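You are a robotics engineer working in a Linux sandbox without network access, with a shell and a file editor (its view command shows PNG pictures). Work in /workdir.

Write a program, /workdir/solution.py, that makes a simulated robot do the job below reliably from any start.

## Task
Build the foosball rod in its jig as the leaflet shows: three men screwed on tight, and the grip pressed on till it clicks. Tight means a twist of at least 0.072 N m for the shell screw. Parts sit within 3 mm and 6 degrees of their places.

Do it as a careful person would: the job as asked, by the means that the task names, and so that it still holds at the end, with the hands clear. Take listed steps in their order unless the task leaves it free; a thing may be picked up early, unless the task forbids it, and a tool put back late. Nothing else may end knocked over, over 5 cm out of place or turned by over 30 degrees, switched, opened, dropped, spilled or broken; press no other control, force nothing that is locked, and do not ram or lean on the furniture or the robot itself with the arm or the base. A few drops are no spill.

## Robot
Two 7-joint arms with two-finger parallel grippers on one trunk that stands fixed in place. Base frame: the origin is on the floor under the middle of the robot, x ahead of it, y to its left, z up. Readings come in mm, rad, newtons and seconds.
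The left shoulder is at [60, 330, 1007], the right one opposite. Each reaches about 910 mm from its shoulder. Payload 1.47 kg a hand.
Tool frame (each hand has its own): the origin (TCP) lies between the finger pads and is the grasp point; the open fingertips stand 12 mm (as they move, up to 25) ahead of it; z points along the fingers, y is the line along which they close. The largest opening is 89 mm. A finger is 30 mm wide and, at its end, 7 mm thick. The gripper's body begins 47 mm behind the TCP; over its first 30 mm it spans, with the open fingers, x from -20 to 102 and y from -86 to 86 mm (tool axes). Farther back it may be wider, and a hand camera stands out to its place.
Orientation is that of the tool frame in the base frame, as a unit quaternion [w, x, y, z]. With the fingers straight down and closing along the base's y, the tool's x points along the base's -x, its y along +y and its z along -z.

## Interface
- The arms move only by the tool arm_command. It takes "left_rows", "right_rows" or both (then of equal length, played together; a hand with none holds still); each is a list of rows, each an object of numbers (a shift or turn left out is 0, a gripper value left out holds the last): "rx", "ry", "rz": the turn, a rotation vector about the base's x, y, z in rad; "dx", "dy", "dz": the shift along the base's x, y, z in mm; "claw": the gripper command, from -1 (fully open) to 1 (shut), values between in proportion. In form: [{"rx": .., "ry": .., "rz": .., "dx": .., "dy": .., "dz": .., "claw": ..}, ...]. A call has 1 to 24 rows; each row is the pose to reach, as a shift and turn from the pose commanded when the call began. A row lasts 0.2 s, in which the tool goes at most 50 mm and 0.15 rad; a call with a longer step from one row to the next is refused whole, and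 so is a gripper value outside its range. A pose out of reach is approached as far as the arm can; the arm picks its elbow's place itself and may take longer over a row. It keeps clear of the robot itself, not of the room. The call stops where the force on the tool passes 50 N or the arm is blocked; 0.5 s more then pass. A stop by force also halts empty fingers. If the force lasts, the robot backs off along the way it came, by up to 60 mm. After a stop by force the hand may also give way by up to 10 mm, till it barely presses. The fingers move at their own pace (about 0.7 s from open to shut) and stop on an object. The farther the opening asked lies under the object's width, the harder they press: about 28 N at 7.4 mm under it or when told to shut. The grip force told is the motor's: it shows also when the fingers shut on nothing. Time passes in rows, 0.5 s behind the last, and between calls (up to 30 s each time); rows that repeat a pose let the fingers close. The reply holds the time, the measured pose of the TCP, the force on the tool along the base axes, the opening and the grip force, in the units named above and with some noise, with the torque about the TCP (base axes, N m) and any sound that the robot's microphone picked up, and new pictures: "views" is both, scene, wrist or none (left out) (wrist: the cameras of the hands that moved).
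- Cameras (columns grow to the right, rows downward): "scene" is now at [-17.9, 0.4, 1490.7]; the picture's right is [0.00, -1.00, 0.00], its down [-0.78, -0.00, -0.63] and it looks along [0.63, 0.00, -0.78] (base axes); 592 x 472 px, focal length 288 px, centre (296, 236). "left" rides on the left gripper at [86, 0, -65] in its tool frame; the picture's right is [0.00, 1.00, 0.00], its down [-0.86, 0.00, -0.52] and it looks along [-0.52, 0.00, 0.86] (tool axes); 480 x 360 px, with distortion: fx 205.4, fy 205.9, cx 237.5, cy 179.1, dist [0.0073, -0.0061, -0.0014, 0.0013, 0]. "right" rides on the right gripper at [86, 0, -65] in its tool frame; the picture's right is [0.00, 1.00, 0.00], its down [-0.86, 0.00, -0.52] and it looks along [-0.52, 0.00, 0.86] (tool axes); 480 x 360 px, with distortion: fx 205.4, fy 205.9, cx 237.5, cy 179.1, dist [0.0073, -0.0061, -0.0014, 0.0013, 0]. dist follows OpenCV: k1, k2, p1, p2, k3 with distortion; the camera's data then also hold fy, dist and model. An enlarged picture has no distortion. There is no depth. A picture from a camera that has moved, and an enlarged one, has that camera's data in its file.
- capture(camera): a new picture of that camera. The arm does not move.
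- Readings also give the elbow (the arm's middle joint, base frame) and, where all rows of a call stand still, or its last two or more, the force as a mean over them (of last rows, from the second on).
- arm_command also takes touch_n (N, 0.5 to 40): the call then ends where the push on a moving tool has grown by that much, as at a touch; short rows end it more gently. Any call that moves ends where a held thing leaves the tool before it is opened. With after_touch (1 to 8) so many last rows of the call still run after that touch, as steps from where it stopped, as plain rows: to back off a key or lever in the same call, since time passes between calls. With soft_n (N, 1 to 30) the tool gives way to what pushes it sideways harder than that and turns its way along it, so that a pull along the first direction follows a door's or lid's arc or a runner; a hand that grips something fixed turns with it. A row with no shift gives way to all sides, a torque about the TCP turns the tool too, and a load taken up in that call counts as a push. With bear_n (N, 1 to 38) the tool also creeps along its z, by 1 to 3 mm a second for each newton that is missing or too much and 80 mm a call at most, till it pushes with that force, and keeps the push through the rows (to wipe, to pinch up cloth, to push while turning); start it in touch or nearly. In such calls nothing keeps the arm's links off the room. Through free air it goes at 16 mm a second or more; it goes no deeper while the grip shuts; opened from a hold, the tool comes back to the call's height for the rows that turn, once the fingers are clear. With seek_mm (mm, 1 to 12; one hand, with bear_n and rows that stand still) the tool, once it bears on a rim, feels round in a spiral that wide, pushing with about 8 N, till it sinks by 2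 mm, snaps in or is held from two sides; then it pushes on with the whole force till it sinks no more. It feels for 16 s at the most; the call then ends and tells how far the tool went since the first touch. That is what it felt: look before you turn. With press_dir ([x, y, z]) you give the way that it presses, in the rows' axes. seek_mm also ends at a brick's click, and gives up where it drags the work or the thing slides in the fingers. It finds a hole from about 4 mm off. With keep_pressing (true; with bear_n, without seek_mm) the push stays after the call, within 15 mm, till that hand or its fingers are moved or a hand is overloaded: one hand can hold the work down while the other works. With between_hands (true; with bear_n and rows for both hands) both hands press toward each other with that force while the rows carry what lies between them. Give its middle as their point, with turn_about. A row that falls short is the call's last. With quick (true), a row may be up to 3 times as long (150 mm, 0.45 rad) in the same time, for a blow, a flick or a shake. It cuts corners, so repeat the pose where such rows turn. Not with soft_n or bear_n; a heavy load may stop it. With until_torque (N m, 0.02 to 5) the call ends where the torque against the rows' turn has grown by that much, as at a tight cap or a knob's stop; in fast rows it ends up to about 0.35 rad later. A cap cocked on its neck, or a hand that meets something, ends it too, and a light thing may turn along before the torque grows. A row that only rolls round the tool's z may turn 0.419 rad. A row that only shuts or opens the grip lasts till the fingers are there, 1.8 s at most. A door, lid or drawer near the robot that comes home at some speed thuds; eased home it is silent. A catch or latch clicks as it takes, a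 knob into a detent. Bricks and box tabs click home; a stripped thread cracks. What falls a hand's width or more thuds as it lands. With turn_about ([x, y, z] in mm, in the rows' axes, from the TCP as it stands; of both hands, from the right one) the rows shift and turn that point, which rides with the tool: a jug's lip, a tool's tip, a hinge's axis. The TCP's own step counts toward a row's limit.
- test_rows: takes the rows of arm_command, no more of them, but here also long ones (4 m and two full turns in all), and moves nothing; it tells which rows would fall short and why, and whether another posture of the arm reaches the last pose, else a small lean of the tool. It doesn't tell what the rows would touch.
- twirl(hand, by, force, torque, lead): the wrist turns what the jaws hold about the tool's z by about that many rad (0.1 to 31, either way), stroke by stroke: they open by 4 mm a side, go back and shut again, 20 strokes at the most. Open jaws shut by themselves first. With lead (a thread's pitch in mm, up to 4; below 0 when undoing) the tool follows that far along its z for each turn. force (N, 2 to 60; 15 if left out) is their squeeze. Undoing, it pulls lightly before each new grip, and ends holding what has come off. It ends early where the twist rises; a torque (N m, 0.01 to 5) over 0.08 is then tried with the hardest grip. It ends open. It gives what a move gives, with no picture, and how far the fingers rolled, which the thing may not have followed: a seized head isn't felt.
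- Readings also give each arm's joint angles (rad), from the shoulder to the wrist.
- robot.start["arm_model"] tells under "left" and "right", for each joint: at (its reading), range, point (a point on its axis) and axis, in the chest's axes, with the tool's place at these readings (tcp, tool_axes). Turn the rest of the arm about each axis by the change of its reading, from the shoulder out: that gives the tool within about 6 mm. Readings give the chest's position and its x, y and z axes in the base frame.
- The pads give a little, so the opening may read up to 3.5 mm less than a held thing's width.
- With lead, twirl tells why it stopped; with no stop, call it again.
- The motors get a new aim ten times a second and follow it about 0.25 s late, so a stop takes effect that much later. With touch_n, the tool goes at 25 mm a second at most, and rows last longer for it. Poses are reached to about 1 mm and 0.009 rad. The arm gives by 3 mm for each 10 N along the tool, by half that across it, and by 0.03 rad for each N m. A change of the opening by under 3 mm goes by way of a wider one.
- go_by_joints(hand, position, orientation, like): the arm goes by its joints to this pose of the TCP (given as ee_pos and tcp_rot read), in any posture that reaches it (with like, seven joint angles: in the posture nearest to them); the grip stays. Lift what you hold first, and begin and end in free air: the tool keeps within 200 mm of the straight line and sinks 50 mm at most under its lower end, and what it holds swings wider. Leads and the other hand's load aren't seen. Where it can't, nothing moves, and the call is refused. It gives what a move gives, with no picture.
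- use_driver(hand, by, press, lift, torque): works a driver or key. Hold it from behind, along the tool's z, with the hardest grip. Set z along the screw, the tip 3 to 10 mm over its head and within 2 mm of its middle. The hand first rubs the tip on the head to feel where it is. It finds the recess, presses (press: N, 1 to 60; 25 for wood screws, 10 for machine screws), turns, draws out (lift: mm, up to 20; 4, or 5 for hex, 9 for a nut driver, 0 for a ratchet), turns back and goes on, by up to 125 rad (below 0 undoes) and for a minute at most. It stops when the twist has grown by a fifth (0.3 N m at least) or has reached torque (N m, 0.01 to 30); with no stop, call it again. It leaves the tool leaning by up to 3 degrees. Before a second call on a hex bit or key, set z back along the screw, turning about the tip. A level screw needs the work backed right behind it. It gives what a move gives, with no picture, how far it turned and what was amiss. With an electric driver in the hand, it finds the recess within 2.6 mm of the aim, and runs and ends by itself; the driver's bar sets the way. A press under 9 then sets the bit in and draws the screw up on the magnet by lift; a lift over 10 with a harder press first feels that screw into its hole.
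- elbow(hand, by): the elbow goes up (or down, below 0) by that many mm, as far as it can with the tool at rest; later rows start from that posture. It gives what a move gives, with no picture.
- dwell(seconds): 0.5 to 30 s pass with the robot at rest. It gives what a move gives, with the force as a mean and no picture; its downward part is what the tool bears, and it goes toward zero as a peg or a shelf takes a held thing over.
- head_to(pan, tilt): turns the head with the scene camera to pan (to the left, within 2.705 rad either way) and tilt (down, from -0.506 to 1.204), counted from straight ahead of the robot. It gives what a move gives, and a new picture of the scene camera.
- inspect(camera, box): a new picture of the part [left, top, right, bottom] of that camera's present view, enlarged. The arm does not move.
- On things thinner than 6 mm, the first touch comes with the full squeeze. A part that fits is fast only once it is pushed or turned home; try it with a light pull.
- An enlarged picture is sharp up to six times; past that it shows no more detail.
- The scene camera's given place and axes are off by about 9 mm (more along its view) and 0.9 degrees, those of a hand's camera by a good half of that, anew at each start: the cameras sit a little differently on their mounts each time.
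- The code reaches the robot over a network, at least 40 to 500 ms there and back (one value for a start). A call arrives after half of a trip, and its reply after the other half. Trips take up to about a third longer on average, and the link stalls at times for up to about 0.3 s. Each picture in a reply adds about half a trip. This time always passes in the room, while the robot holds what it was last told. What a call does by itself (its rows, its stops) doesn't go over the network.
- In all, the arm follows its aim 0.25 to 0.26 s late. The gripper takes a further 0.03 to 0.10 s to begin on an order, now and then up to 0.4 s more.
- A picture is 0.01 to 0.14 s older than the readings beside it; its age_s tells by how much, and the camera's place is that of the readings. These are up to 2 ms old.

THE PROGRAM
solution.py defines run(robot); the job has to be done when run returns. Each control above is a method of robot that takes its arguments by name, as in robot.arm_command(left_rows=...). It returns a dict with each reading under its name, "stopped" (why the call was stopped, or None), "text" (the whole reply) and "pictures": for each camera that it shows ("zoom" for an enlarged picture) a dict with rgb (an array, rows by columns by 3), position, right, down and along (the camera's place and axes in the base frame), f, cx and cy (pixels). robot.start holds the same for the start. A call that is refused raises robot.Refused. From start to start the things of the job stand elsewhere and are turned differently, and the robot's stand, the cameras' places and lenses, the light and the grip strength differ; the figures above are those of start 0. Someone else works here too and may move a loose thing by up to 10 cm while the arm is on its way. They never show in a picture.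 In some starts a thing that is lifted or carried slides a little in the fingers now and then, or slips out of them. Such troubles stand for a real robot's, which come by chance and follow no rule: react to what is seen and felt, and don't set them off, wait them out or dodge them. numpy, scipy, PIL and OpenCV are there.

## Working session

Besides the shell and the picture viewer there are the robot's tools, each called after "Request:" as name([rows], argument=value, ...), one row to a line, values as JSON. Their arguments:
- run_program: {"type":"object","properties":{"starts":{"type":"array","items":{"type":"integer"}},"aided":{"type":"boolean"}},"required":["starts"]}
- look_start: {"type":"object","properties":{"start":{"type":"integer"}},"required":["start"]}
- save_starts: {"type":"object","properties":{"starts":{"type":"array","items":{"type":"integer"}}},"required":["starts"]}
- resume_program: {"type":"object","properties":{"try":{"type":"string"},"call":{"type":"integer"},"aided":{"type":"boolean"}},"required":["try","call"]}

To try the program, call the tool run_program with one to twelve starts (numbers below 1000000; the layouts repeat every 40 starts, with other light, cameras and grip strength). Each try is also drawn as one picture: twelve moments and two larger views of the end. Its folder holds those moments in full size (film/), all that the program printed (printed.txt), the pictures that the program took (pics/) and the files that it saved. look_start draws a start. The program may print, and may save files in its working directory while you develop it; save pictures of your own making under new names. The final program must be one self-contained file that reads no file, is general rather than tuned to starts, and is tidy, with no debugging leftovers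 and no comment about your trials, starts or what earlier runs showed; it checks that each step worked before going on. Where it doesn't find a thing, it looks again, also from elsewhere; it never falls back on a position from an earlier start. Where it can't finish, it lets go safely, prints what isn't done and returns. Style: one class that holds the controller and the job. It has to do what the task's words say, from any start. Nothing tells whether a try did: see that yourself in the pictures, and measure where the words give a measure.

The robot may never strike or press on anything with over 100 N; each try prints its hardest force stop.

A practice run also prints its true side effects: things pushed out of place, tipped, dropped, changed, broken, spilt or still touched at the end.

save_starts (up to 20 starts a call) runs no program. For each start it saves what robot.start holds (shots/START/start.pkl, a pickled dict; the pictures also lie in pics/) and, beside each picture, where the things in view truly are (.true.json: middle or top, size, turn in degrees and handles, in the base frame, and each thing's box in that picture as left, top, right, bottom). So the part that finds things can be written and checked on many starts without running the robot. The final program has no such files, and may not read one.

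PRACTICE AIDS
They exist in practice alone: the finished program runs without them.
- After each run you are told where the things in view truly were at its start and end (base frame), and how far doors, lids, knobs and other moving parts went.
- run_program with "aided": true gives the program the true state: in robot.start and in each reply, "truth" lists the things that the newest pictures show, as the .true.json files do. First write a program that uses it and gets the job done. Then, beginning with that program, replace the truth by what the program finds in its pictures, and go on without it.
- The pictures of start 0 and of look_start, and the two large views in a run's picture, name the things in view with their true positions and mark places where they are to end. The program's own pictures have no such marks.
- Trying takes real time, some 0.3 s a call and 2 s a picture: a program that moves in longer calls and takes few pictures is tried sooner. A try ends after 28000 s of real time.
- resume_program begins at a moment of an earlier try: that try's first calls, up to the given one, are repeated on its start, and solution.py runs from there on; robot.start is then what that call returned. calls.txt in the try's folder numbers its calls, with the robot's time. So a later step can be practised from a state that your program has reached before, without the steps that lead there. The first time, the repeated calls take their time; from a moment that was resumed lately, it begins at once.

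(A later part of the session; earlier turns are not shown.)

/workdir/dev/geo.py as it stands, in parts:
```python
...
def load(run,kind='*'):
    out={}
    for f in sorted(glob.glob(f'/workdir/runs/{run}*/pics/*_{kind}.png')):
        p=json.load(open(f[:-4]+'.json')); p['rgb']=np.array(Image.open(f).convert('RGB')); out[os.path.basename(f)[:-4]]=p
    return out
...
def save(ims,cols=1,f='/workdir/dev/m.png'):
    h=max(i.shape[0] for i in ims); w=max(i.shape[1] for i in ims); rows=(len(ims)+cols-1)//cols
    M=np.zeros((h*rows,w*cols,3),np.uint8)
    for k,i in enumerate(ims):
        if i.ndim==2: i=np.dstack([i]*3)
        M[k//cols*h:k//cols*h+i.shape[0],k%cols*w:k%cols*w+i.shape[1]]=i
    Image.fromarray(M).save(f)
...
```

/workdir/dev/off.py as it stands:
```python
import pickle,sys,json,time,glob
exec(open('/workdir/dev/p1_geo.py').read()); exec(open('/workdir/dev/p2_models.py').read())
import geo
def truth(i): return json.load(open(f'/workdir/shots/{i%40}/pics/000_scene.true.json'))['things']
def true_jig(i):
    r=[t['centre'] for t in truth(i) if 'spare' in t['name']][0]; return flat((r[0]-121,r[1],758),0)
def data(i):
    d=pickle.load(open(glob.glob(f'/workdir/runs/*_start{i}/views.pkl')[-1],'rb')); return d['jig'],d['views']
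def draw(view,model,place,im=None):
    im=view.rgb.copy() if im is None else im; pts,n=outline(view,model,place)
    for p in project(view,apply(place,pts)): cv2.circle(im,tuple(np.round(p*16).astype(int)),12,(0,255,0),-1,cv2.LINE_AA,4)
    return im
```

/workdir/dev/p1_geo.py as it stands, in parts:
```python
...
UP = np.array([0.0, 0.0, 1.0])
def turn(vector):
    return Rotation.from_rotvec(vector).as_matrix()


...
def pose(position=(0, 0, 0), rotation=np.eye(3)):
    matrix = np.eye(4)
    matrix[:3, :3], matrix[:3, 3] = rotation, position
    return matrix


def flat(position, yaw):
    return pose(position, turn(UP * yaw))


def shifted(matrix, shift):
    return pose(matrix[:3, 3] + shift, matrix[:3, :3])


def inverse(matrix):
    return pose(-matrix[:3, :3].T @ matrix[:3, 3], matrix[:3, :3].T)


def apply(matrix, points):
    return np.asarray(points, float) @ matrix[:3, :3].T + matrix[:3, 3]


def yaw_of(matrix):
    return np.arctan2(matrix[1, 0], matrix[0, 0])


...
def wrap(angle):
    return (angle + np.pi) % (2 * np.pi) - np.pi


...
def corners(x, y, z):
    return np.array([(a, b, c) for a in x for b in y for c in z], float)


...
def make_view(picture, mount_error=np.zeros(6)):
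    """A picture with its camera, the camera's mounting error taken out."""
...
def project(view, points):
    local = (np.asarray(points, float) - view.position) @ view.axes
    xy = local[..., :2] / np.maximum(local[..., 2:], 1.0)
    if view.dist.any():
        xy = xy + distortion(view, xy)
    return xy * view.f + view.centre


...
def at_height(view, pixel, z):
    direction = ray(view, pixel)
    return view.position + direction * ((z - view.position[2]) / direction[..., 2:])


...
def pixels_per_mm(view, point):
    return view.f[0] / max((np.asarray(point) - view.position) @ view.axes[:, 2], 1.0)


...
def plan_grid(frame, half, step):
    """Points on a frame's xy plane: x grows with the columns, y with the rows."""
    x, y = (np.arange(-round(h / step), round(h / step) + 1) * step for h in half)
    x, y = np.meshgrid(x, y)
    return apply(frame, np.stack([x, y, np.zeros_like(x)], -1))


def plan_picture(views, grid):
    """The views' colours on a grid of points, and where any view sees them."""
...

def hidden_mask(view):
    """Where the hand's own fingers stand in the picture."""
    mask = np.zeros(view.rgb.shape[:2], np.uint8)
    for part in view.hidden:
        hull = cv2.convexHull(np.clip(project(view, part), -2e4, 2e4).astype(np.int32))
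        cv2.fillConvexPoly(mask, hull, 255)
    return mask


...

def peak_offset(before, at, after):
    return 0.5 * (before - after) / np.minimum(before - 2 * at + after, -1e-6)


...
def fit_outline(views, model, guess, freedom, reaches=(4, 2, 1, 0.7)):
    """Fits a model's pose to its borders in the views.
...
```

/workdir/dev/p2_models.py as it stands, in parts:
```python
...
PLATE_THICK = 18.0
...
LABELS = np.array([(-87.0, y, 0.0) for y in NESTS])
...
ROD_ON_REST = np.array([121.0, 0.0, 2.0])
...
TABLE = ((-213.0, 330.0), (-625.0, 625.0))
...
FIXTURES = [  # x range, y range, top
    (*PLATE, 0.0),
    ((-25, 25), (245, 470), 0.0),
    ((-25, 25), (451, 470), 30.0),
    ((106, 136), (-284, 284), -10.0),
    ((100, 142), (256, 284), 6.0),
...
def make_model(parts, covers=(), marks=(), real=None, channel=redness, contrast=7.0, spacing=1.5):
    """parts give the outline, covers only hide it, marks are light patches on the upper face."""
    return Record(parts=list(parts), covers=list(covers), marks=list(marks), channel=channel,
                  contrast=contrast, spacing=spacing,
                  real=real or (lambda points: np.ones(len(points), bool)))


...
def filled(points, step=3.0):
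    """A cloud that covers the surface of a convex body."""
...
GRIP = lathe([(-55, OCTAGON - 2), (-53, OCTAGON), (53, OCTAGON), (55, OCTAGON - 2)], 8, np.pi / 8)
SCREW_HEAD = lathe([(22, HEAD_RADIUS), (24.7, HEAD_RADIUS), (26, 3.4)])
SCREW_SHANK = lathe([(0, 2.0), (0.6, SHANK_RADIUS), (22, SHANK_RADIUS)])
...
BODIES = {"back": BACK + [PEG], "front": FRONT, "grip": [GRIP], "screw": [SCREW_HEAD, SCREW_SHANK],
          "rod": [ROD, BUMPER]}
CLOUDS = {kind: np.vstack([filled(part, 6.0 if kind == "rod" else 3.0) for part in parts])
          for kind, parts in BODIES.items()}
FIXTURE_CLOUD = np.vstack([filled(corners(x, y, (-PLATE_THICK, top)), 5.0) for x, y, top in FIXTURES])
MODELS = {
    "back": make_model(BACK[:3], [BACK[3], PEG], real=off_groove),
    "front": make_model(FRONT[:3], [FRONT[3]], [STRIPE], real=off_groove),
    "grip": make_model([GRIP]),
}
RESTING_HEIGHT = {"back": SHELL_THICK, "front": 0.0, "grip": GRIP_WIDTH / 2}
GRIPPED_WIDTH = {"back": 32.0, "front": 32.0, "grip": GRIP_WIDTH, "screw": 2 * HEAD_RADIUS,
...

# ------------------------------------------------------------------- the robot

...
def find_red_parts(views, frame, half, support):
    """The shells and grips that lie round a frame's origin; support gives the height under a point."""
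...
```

View /workdir/dev/m.png

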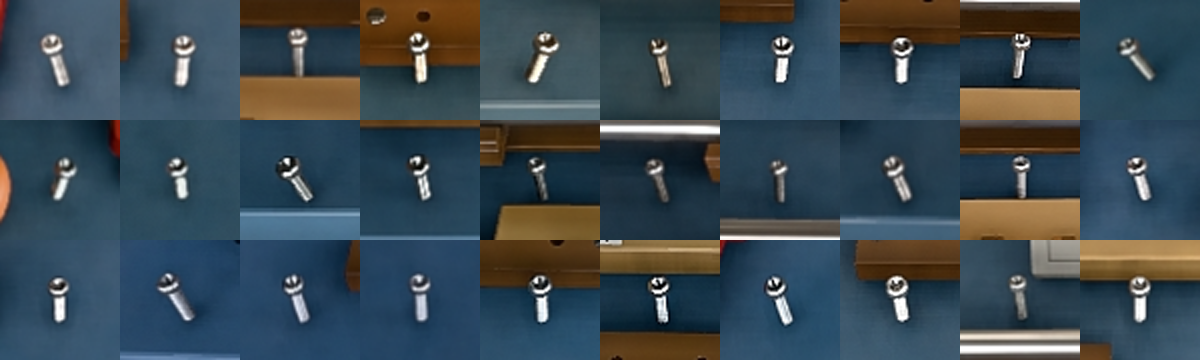

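```bash
cd /workdir/dev; python3 - <<'E'
p=open('p1_geo.py').read()
p=p.replace('''def peak_offset(''','''def whiteness(rgb):
    """High on steel and paper, low on all that is coloured or dark; on a logarithmic scale."""
    return 60 * np.log(rgb.min(-1).astype(np.float32) + 15)


def peak_offset(''')
open('p1_geo.py','w').write(p)
p=open('p2_models.py').read()
p=p.replace('''    "grip": make_model([GRIP]),
''','''    "grip": make_model([GRIP]),
    "screw": make_model([SCREW_HEAD, SCREW_SHANK], channel=whiteness, contrast=8.0, spacing=0.8),
''')
p=p.rstrip()+'''


def find_screws(views, frame, half, support):
    """The screws that stand or lie round a frame's origin, the likeliest first."""
    found = []
    for view in views:
        scale = pixels_per_mm(view, at_height(view, np.array(view.rgb.shape[1::-1]) / 2, frame[2, 3]))
        white = cv2.GaussianBlur(whiteness(view.rgb), (0, 0), 0.6 * scale)
        kernel = cv2.getStructuringElement(cv2.MORPH_ELLIPSE, (int(7 * scale) * 2 + 1,) * 2)
        bright = (cv2.morphologyEx(white, cv2.MORPH_TOPHAT, kernel) > 24) & (hidden_mask(view) == 0)
        _, labels, stats, middles = cv2.connectedComponentsWithStats(bright.astype(np.uint8))
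        areas = stats[:, cv2.CC_STAT_AREA] / scale ** 2
        for label in np.nonzero((areas > 40) & (areas < 420))[0]:
            point = at_height(view, middles[label], frame[2, 3] + 10)
            if np.any(np.abs(apply(inverse(frame), point)[:2]) > half):
                continue
            floor = support(point)
            blob = at_height(view, np.argwhere(labels == label)[:, ::-1], floor + 3)
            middle = blob.mean(0)
            axis = np.linalg.svd(blob - middle, full_matrices=False)[2][0]
            guesses = [(pose(at_height(view, middles[label], floor + 16) - UP * 16, STANDING),
                        (0.01, 4, 4, 0.001, 0.001, 0.001))]
            for way in (axis, -axis):
                lying = flat(middle - 14.5 * way - UP * 0.5, np.arctan2(way[1], way[0])) @ LYING
                guesses.append((lying, (4, 4, 0.01, 0.001, 0.001, 0.3)))
            fits = [fit_outline([view], MODELS["screw"], *guess, (3, 1.5, 1)) for guess in guesses]
            place, share = max(fits, key=lambda fit: fit[1] + 0.12 * is_standing(fit[0]))
            if share > 0.5:
                found.append(Record(kind="screw", pose=place, share=share, done=False))
    screws = []
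    for screw in sorted(found, key=lambda screw: -screw.share):
        if all(np.linalg.norm(middle_of(screw) - middle_of(other)) > 9 for other in screws):
            screws.append(screw)
    return screws
'''
p=p.replace('''RESTING_HEIGHT =''','''STANDING = turn((0, -np.pi / 2, 0))
LYING = pose((0, 0, 0), turn((0, -0.09, 0)))
RESTING_HEIGHT =''')
p=p.replace('''# ------------------------------------------------------------------- the robot''','''
def middle_of(thing):
    return apply(thing.pose, CLOUDS[thing.kind].mean(0))


def is_standing(place):
    return place[2, 0] > 0.9


# ------------------------------------------------------------------- the robot''')
open('p2_models.py','w').write(p)
E
cat > s2.py <<'E'
exec(open('off.py').read())
for i in range(10):
    jig,views=data(i); M=true_jig(i)@inverse(jig); T=truth(i)
    fr=jig@pose((50,0,-18)); sup=lambda p: jig[2,3]-18
    t=time.time(); th=find_red_parts(views,fr,(280,640),sup); t1=time.time()-t
    out=[]
    for a in th:
        c=apply(M@a.pose,(-16.5*(a.kind!='grip'),0,0)); b=min(T,key=lambda t:np.hypot(*(np.array(t['centre'][:2])-c[:2])))
        ok=a.kind in b['name'] and (a.kind=='grip' or abs(wrap(yaw_of(a.pose)-np.radians(b['yaw']+90)))<0.2)
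        out.append(f"{a.kind}{a.share:.2f}/{np.hypot(*(np.array(b['centre'][:2])-c[:2])):.0f}"+('' if ok else '!!'+b['name']))
    print(i,len(out),*out,'%.1fs'%t1)
    t=time.time(); th=find_screws(views,fr,(280,640),sup); out=[]
    for a in th:
        c=apply(M,middle_of(a)); b=min(T,key=lambda t:np.hypot(*(np.array(t['centre'][:2])-c[:2]))); d=np.hypot(*(np.array(b['centre'][:2])-c[:2]))
        out.append(f"{'S' if is_standing(a.pose) else 'L'}{a.share:.2f}"+(f'/{d:.0f}' if 'shell screw' in b['name'] and d<20 else '!!'+str(apply(inverse(jig),middle_of(a))[:2].round())))
    print('    ',*out,'%.1fs'%(time.time()-t))
E
python3 s2.py
```

```text
0 7 back0.99/2 front0.94/0 back0.93/1 back0.91/2 front0.90/1 front0.72/2 grip0.69/2 0.7s
     S0.97/1 S0.91/1 S0.80/4 L0.67!![-74. 530.] L0.66!![-85. 430.] L0.57!![  84. -512.] L0.56!![-146. -140.] L0.53!![-117. -311.] L0.51!![-76.  -6.] 1.1s
1 7 back1.00/0 grip1.00/3 back0.99/2 back0.99/0 front0.97/3 front0.96/1 front0.92/1 0.7s
     S0.94/1 L0.80/12 L0.68!![-77. 195.] L0.66!![-144. -178.] L0.62!![-89. 391.] L0.62!![-79. 300.] L0.59!![144. 224.] L0.58!![  49. -518.] L0.52!![-75.  -6.] 1.3s
2 7 back1.00/1 grip1.00/2 front0.97/2 back0.97/1 back0.97/1 front0.96/2 front0.96/1 0.6s
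     S0.95/3 S0.94/1 S0.91/1 L0.73!![ -71. -524.] L0.68!![-92. 368.] L0.66!![-97. 310.] L0.61!![-77.   2.] L0.59!![-160. -100.] L0.54!![-159. -310.] L0.54!![ 112. -272.] L0.52!![-141. -403.] 1.6s
3 7 back0.97/1 back0.96/2 back0.95/2 front0.93/1 front0.89/2 front0.89/1 grip0.73/1 0.6s
     S0.90/0 S0.74/1 L0.71!![-91. 307.] L0.66!![109. 272.] L0.65!![-85. 427.] L0.65!![-153. -146.] L0.61!![ 335. -128.] S0.59/1 L0.59!![-76. 360.] L0.57!![-75.  -3.] L0.57!![ -82. -197.] L0.54!![-104. -293.] L0.54!![107. 106.] L0.53!![ 109. -270.] L0.52!![ -68. -509.] L0.51!![108.  -9.] L0.51!![ 109. -233.] 2.7s
4 7 back1.00/2 back1.00/1 grip0.99/2 back0.99/1 front0.98/3 front0.96/1 front0.89/1 0.5s
     S0.76/1 L0.75!![ 302. -237.] S0.73/1 L0.67!![-124.  274.] L0.66!![ -79. -198.] L0.65!![-142.  557.] L0.65!![-78. 197.] L0.64!![ -15. -561.] L0.60!![-76.  -5.] L0.60!![-14. 272.] L0.57!![-172. -111.] L0.54!![109. 271.] S0.51/1 1.9s
5 7 back0.99/0 back0.99/1 back0.97/1 front0.92/1 front0.92/1 front0.92/2 grip0.79/1 0.7s
     S1.00/0 S0.97/1 L0.92/13 L0.78!![-181. -160.] L0.68!![-155.  509.] L0.65!![-87. 291.] L0.59!![-103.  364.] L0.55!![-180. -129.] L0.55!![ -97. -310.] L0.54!![109. 271.] L0.51!![ -78. -197.] 2.6s
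6 7 back1.00/1 back0.99/1 grip0.99/1 front0.98/2 back0.97/1 front0.96/1 front0.92/2 0.6s
     S0.94/1 S0.81/1 L0.71/8 L0.71!![-100.  379.] L0.70/7 L0.68!![-78. 527.] L0.67!![-81. 303.] L0.62!![ -32. -303.] L0.62!![ 112. -272.] L0.61!![ -93. -400.] L0.59!![-131. -166.] 1.9s
7 7 back1.00/1 back1.00/1 back1.00/0 front0.93/1 front0.93/1 grip0.92/1 front0.91/1 0.6s
     S1.00/1 S0.89/2 S0.89/1 L0.70!![-101.  548.] L0.69!![-74. 413.] L0.65!![-122.  313.] S0.62!![ -58. -366.] L0.58!![106.  37.] L0.58!![ 107. -236.] L0.57!![ -76. -197.] L0.56!![-77. 198.] L0.55!![ -34. -507.] L0.55!![-170. -165.] L0.55!![ 110. -270.] S0.53!![-167. -345.] 1.8s
8 7 back1.00/1 grip1.00/1 back0.99/1 back0.99/1 front0.97/1 front0.97/0 front0.95/1 0.6s
     S0.89/0 S0.85/1 L0.72!![-76. 496.] L0.67!![-57. 282.] L0.67!![-85. 361.] L0.66!![ -77. -297.] L0.65!![ -39. -389.] L0.57/7 L0.54!![-77.  -5.] L0.53!![113. 278.] 1.8s
9 7 grip1.00/1 back0.99/1 back0.99/2 front0.98/1 front0.98/3 back0.97/1 front0.96/1 0.6s
     S1.00/2 S1.00/0 S0.97/0 L0.73!![ -20. -588.] L0.70!![-64. 500.] L0.68!![ 17. 257.] L0.67!![-100.  387.] L0.67!![324. 212.] L0.56!![-160.  -67.] L0.56!![ -94. -303.] L0.56!![-81. 188.] L0.54!![-76.   3.] L0.53!![ -76. -199.] 1.9s
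```

```bash
cd /workdir/dev; python3 - <<'E'
p=open('p1_geo.py').read()
p=p.replace('''def hidden_mask(view):
    """Where the hand's own fingers stand in the picture."""
    mask = np.zeros(view.rgb.shape[:2], np.uint8)
    for part in view.hidden:
        hull = cv2.convexHull(np.clip(project(view, part), -2e4, 2e4).astype(np.int32))
        cv2.fillConvexPoly(mask, hull, 255)
    return mask
''','''def silhouette(view, bodies):
    """The pixels that convex bodies cover."""
    mask = np.zeros(view.rgb.shape[:2], np.uint8)
    for body in bodies:
        hull = cv2.convexHull(np.round(np.clip(project(view, body), -2e4, 2e4) * 8).astype(np.int32))
        cv2.fillConvexPoly(mask, hull, 255, shift=3)
    return mask
''').replace('hidden_mask(view)','silhouette(view, view.hidden)')
open('p1_geo.py','w').write(p)
p=open('p2_models.py').read()
p=p[:p.index('def find_screws')]+'''def bodies_of(kind, place):
    return [apply(place, body) for body in BODIES[kind]]


def fit_screw(view, blob, floor):
    """The pose of a standing or lying screw that covers a patch of pixels best, and how well."""
    pixels = np.argwhere(blob)[:, ::-1]
    points = at_height(view, pixels, floor + 3)
    axis = np.linalg.svd(points - points.mean(0), full_matrices=False)[2][0]
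    guesses = [(pose(at_height(view, pixels.mean(0), floor + 16) - UP * 16, STANDING),
                (0.01, 1.5, 1.5, 0.001, 0.001, 0.001), 0.08)]
    for way in (axis, -axis):
        lying = flat(points.mean(0) - 14.5 * way - UP * 0.5, np.arctan2(way[1], way[0])) @ LYING
        guesses.append((lying, (2, 2, 0.01, 0.001, 0.001, 0.15), 0.0))
    fits = []
    for guess, freedom, bonus in guesses:
        place, _ = fit_outline([view], MODELS["screw"], guess, freedom, (1.5, 1))
        cover = silhouette(view, bodies_of("screw", place)) > 0
        fits.append((place, np.sum(cover & blob) / np.sum(cover | blob) + bonus))
    return max(fits, key=lambda fit: fit[1])


def find_screws(views, frame, half, support, known):
    """The screws round a frame's origin, the likeliest first; known are the bodies of other things."""
    found = []
    for view in views:
        scale = pixels_per_mm(view, at_height(view, np.array(view.rgb.shape[1::-1]) / 2, frame[2, 3]))
        white = cv2.GaussianBlur(whiteness(view.rgb), (0, 0), 0.5 * scale)
        wide, narrow = (cv2.getStructuringElement(cv2.MORPH_ELLIPSE, (round(radius * scale) * 2 + 1,) * 2)
                        for radius in (7, 2))
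        relief = cv2.morphologyEx(cv2.morphologyEx(white, cv2.MORPH_CLOSE, narrow), cv2.MORPH_TOPHAT, wide)
        bright = (relief > np.maximum(22, 0.5 * cv2.dilate(relief, narrow))).astype(np.uint8)
        bright[silhouette(view, view.hidden + known) > 0] = 0
        _, labels, stats, middles = cv2.connectedComponentsWithStats(bright)
        areas = stats[:, cv2.CC_STAT_AREA] / scale ** 2
        for label in np.nonzero((areas > 40) & (areas < 320))[0]:
            point, blob = at_height(view, middles[label], frame[2, 3] + 10), labels == label
            colour = view.rgb[blob].mean(0)
            if np.all(np.abs(apply(inverse(frame), point)[:2]) < half) and colour[0] < 1.45 * colour[2]:
                place, share = fit_screw(view, blob, support(point))
                if share > 0.55:
                    found.append(Record(kind="screw", pose=place, share=share, done=False))
    screws = []
    for screw in sorted(found, key=lambda screw: -screw.share):
        if all(np.linalg.norm(middle_of(screw) - middle_of(other)) > 9 for other in screws):
            screws.append(screw)
    return screws
'''
open('p2_models.py','w').write(p)
p=open('s2.py').read()
p=p.replace("th=find_screws(views,fr,(280,640),sup)","kn=[b for a in th for b in bodies_of(a.kind,a.pose)]+[apply(jig,l+corners((-7,7),(-15,15),[0])) for l in LABELS]; th=find_screws(views,fr,(280,640),sup,kn)").replace("    print(i,len(out)","    if 0: print(i,len(out)")
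open('s2.py','w').write(p)
E
python3 s2.py
```

```text
     S0.83/4 S0.79/1 S0.77!![272. 230.] S0.75/1 0.4s
     S0.75/1 S0.60!![296. 274.] 0.3s
     S0.80/1 S0.74!![227. 282.] S0.74/1 S0.74/3 0.5s
     S0.75/0 S0.69/1 S0.67/1 S0.58!![270. 208.] 0.7s
     L0.68!![131. 438.] S0.60/0 S0.55/1 S0.55/1 0.7s
     S0.77/1 S0.76/0 L0.76/4 S0.69!![301. 124.] S0.57/1 1.0s
     S0.79/1 S0.74/0 S0.73/1 S0.72!![222. 193.] L0.64!![233. 196.] 0.4s
     S0.80/1 S0.79/1 S0.74/1 0.4s
     S0.79/1 S0.72/0 S0.69/1 L0.59!![137. 436.] L0.59!![224.  79.] 0.6s
     S0.86/0 S0.81/0 S0.77/2 L0.71!![258. 222.] S0.69!![244. 219.] 0.4s
```

```bash
cd /workdir/dev; cat > s3.py <<'E'
exec(open('off.py').read())
ims=[];ims2=[]
for i in range(10):
    jig,views=data(i); M=jig@inverse(true_jig(i))
    for t in truth(i):
        if t['name']=='shell screw':
            p=apply(M,t['centre'])
            view=max(views,key=lambda v:min(project(v,p)[0],592-project(v,p)[0]))
            c=project(view,p); scale=pixels_per_mm(view,p)
            white = cv2.GaussianBlur(whiteness(view.rgb), (0, 0), 0.5 * scale)
            wide, narrow = (cv2.getStructuringElement(cv2.MORPH_ELLIPSE, (round(radius * scale) * 2 + 1,) * 2) for radius in (7, 2))
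            relief = cv2.morphologyEx(cv2.morphologyEx(white, cv2.MORPH_CLOSE, narrow), cv2.MORPH_TOPHAT, wide)
            bright = (relief > np.maximum(22, 0.5 * cv2.dilate(relief, narrow))).astype(np.uint8)
            s=silhouette(view,bodies_of('screw',pose(p-UP*13,STANDING)))
            im=np.dstack([np.clip(relief*2,0,255),bright*120,s//2]).astype(np.uint8)
            ims.append(cv2.resize(cv2.getRectSubPix(im,(40,40),tuple(map(float,np.round(c)+.5))),None,fx=3,fy=3,interpolation=cv2.INTER_NEAREST))
geo.save(ims,10)
E
python3 s3.py
```

```text
(no output)
```

View /workdir/dev/m.png

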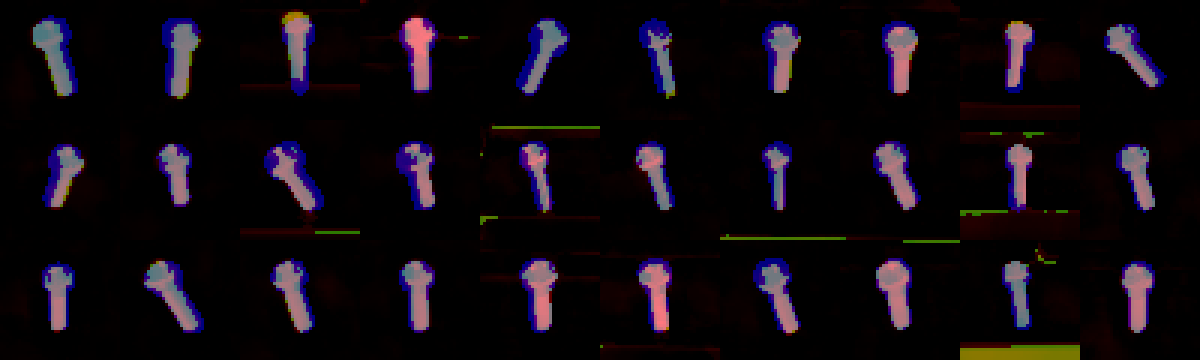

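```bash
cd /workdir/dev; python3 - <<'E'
p=open('p2_models.py').read()
old=p[p.index("            colour = view.rgb[blob].mean(0)"):p.index("    screws = []")]
new='''            if np.any(np.abs(apply(inverse(frame), point)[:2]) > half):
                continue
            mask = blob.astype(np.uint8)
            around = cv2.dilate(mask, wide) > cv2.dilate(mask, narrow)
            red, _, blue = view.rgb[blob].mean(0)
            if red < 1.6 * blue and np.percentile(white[around], 80) < np.median(white[blob]) - 25:
                place, share = fit_screw(view, blob, support(point))
                if share > 0.45:
                    found.append(Record(kind="screw", pose=place, share=share, done=False))
'''
p=p.replace(old,new).replace("(areas > 40)","(areas > 30)")
open('p2_models.py','w').write(p)
p=open('s2.py').read()
p=p.replace("for l in LABELS];","for l in LABELS]+bodies_of('rod',jig@flat(ROD_ON_REST,np.pi/2));")
open('s2.py','w').write(p)
E
python3 s2.py; cat > s4.py <<'E'
exec(open('off.py').read())
ims=[]
for i in (0,2,6,9):
    jig,views=data(i)
    c,s=plan_picture(views,plan_grid(jig@flat((50,0,-18),-np.pi/2)@pose((0,0,0),np.diag([1,-1,-1])),(660,300),2.0)); ims.append(c.astype(np.uint8))
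geo.save(ims,2)
E
python3 s4.py
```

```text
     S0.83/4 S0.79/1 S0.75/1 0.3s
     S0.75/1 S0.54/2 0.2s
     S0.80/1 S0.74/1 S0.74/3 0.3s
     S0.75/0 S0.69/1 S0.67/1 0.3s
     S0.60/0 S0.55/1 S0.55/1 L0.50!![-173. -111.] 0.3s
     S0.77/1 S0.76/0 L0.76/4 S0.57/1 0.2s
     S0.79/1 S0.74/0 S0.73/1 0.2s
     S0.80/1 S0.79/1 S0.74/1 0.3s
     S0.79/1 S0.72/0 S0.69/1 0.3s
     S0.86/0 S0.81/0 S0.77/2 0.4s
```

View /workdir/dev/m.png

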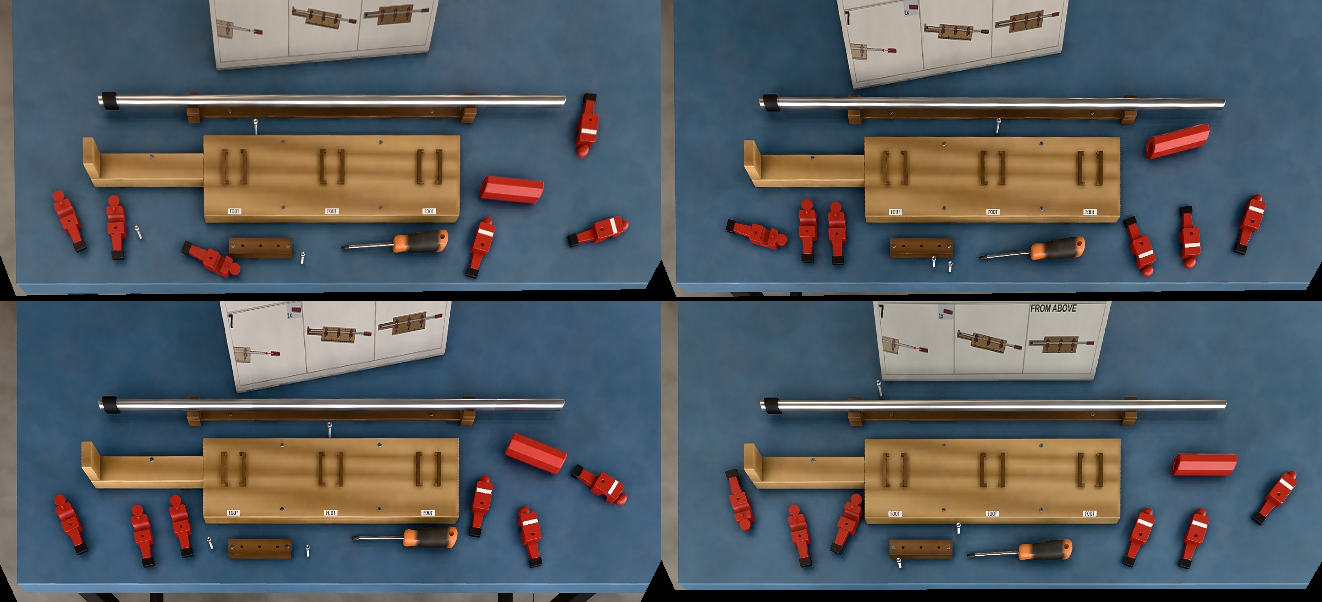

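```bash
cd /workdir/dev; ls ../runs/008_start9/pics; python3 - <<'E'
from PIL import Image
import glob
ims=[Image.open(sorted(glob.glob(f'/workdir/runs/008_start{i}/pics/*scene.png'))[-1]).crop((190,70,420,270)).resize((690,600),Image.BICUBIC) for i in (9,6)]
M=Image.new('RGB',(1380,600)); [M.paste(im,(690*k,0)) for k,im in enumerate(ims)]; M.save('m.png')
E
```

```text
000_left.json
000_left.png
000_right.json
000_right.png
000_scene.json
000_scene.png
004_scene.json
004_scene.png
005_zoom.json
005_zoom.png
006_zoom.json
006_zoom.png
007_zoom.json
007_zoom.png
008_zoom.json
008_zoom.png
009_zoom.json
009_zoom.png
010_zoom.json
010_zoom.png
```

View /workdir/dev/m.png

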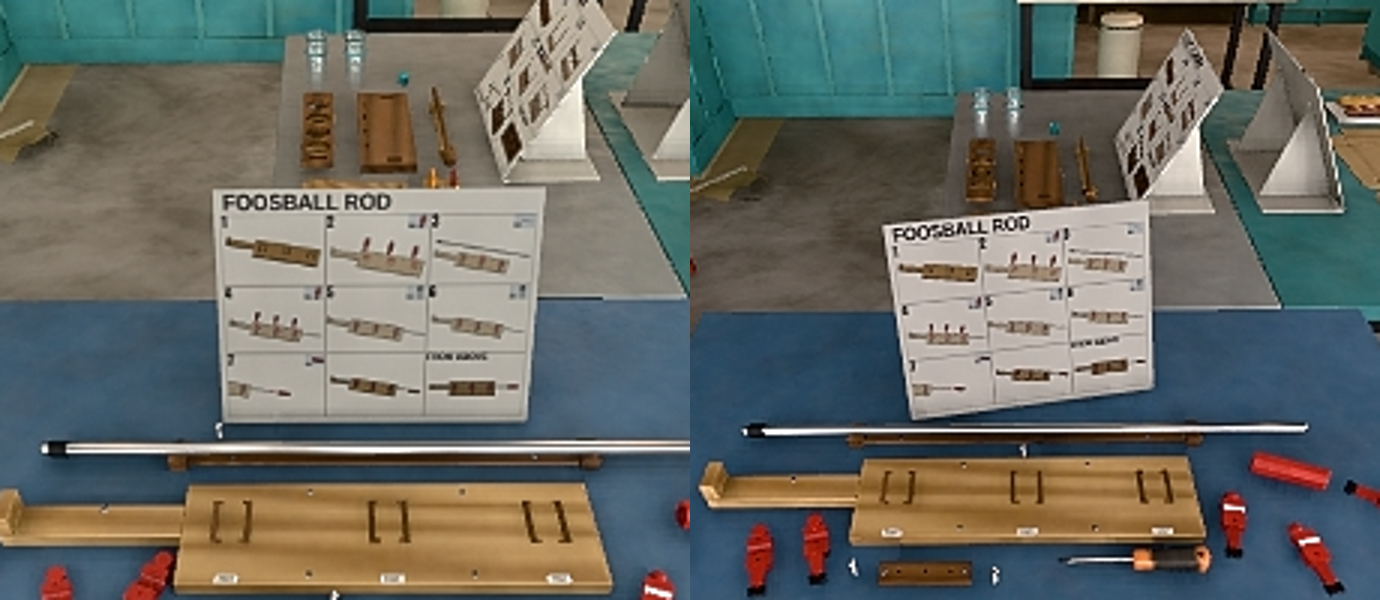

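```bash
cd /workdir/dev; cat > s5.py <<'E'
exec(open('off.py').read())
for i,px in ((9,[(224,423),(527,422),(546,186),(212,188)]),(6,[(912-690,420),(1156-690,389),(1150-690,199),(881-690,225)])):
    jig,views=data(i); p=geo.load(f'008_start{i}','scene')['004_scene']; v=make_view(p); v.position=views[0].position; v.axes=views[0].axes
    px=(np.array(px)+.5)/3-.5+(190,70); a,b=at_height(v,px[:2],jig[2,3]-18)
    print(apply(inverse(jig),[a,b]),np.linalg.norm(a-b))
    for z in range(150,330,30):
        c,d=at_height(v,px[2:],jig[2,3]-18+z); print(z,np.linalg.norm(c-d).round(),apply(inverse(jig),[d,c]).round().tolist())
E
python3 s5.py
```

```text
[[ 190.53  216.93  -18.  ]
 [ 191.52 -205.66  -18.  ]] 422.5874369992114
150 525.0 [[569.0, 253.0, 132.0], [570.0, -272.0, 132.0]]
180 498.0 [[509.0, 244.0, 162.0], [511.0, -254.0, 162.0]]
210 472.0 [[450.0, 235.0, 192.0], [452.0, -236.0, 192.0]]
240 445.0 [[391.0, 226.0, 222.0], [393.0, -219.0, 222.0]]
270 419.0 [[332.0, 218.0, 252.0], [334.0, -201.0, 252.0]]
300 392.0 [[273.0, 209.0, 282.0], [275.0, -183.0, 282.0]]
[[ 165.61  185.75  -18.  ]
 [ 242.32 -233.17  -18.  ]] 425.89418630246143
150 526.0 [[539.0, 260.0, 132.0], [639.0, -256.0, 132.0]]
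180 500.0 [[480.0, 249.0, 162.0], [574.0, -242.0, 162.0]]
210 475.0 [[420.0, 238.0, 192.0], [510.0, -228.0, 192.0]]
240 449.0 [[361.0, 226.0, 222.0], [446.0, -215.0, 222.0]]
270 423.0 [[301.0, 215.0, 252.0], [381.0, -201.0, 252.0]]
300 397.0 [[242.0, 204.0, 282.0], [317.0, -187.0, 282.0]]
```

```bash
cd /workdir/dev; python3 - <<'E'
p=open('p2_models.py').read()
p=p.replace('''FIXTURE_CLOUD = np.vstack([filled(corners(x, y, (-PLATE_THICK, top)), 5.0) for x, y, top in FIXTURES])
''','''FIXTURE_BODIES = [corners(x, y, (-PLATE_THICK, top)) for x, y, top in FIXTURES]
FIXTURE_CLOUD = np.vstack([filled(body, 5.0) for body in FIXTURE_BODIES])
LEAFLET = np.array([(x, y, z) for x, z in ((0, 0), (145, 0), (145, 268)) for y in (-213, 213)], float)
LEAFLET_CLOUD = filled(LEAFLET, 9.0)
''')
p=p.rstrip()+'''


def find_leaflet(views, table):
    """The pose of the leaflet's stand behind the rod's rest, from its lower edge, or None."""
    step = 3.0
    grid = plan_grid(table @ pose((235, 0, 0)), (95, 600), step)
    colours, _ = plan_picture(views, grid)
    white = whiteness(colours)
    paper = cv2.morphologyEx((white > np.percentile(white, 30) + 35).astype(np.uint8), cv2.MORPH_OPEN,
                             np.ones((5, 5), np.uint8))
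    rows = np.nonzero(paper.sum(1) > 8)[0]
    if len(rows) * step < 300:
        return None
    edge = apply(inverse(table), grid[rows, paper[rows].argmax(1)])
    inner = edge[len(edge) // 5:-len(edge) // 5]
    slope, offset = np.polyfit(inner[:, 1], inner[:, 0], 1)
    ends = edge[edge[:, 0] < offset + slope * edge[:, 1] + 15, 1]
    y = (ends.min() + ends.max()) / 2
    return table @ flat((offset + slope * y, y, 0), -np.arctan(slope))


def find_clutter(views, table, known):
    """Points of whatever else lies on the table, such as the screwdriver."""
    step, height = 3.0, 32.0
    half = np.ptp(TABLE, axis=1) / 2 - 12
    grid = plan_grid(table @ pose((*np.mean(TABLE, 1), height / 2)), half, step)
    margin = corners((-4, 4), (-4, 4), [0])
    grown = [(body[:, None] + margin).reshape(-1, 3) for body in known]
    colours, seen = plan_picture([Record(**{**vars(view), "hidden": grown}) for view in views], grid)
    tint = np.log((colours[..., 2] + 8) / (colours[..., 0] + 8))
    odd = (seen & (tint < np.median(tint[seen]) / 3)).astype(np.uint8)
    points = grid[cv2.morphologyEx(odd, cv2.MORPH_OPEN, np.ones((4, 4), np.uint8)) > 0]
    return np.vstack([points + UP * z for z in (-height / 4, height / 8, height / 2)])
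'''
open('p2_models.py','w').write(p)
E
cat > s4.py <<'E'
exec(open('off.py').read())
ims=[]
for i in range(10):
    jig,views=data(i); table=shifted(jig,-UP*18)
    fr=jig@pose((50,0,-18)); sup=lambda p: jig[2,3]-18
    th=find_red_parts(views,fr,(280,640),sup)
    L=find_leaflet(views,table)
    kn=[b for a in th for b in bodies_of(a.kind,a.pose)]+bodies_of('rod',jig@flat(ROD_ON_REST,np.pi/2))+[apply(jig,b) for b in FIXTURE_BODIES]+[apply(L,LEAFLET)]
    t=time.time(); C=find_clutter(views,table,kn); print(len(C),time.time()-t)
    F=jig@flat((50,0,-18),-np.pi/2)@pose((0,0,0),np.diag([1,-1,-1]))
    c,s=plan_picture(views,plan_grid(F,(660,280),3.0)); im=c.astype(np.uint8)
    px=lambda P:np.round(apply(inverse(F),P)[:,:2]/3+(220,93)).astype(int)
    for p in px(C): im[p[1],p[0]]=(0,255,0)
    a,b=px(apply(L,LEAFLET[:2])); cv2.line(im,tuple(a),tuple(b),(255,0,255))
    ims.append(im)
geo.save(ims,3)
E
python3 s4.py
```

```text
2544 0.02604961395263672
3111 0.024253368377685547
1590 0.02437591552734375
1203 0.02247786521911621
2130 0.027315855026245117
1236 0.024280309677124023
2151 0.026455163955688477
1245 0.0294952392578125
2145 0.03057384490966797
2874 0.02257251739501953
```

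View /workdir/dev/m.png

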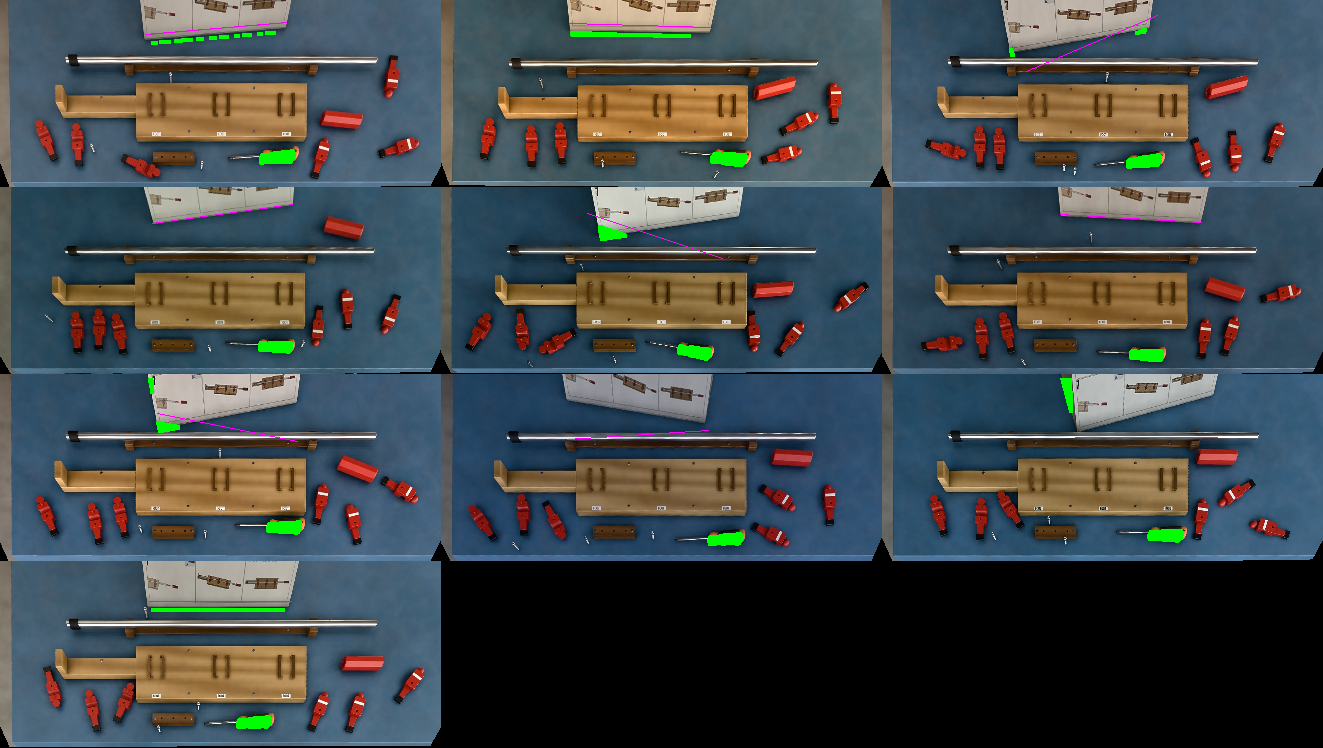

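```bash
cd /workdir/dev; python3 - <<'E'
p=open('p2_models.py').read()
p=p.replace("grid = plan_grid(table @ pose((235, 0, 0)), (95, 600), step)","grid = plan_grid(table @ pose((246, 0, 0)), (84, 600), step)")
p=p.replace('''(white > np.percentile(white, 30) + 35).astype(np.uint8), cv2.MORPH_OPEN,
                             np.ones((5, 5), np.uint8))''','''(white > np.percentile(white, 30) + 22).astype(np.uint8), cv2.MORPH_OPEN,
                             np.ones((7, 7), np.uint8))''')
open('p2_models.py','w').write(p)
E
python3 s4.py >/dev/null
```

```text
(no output)
```

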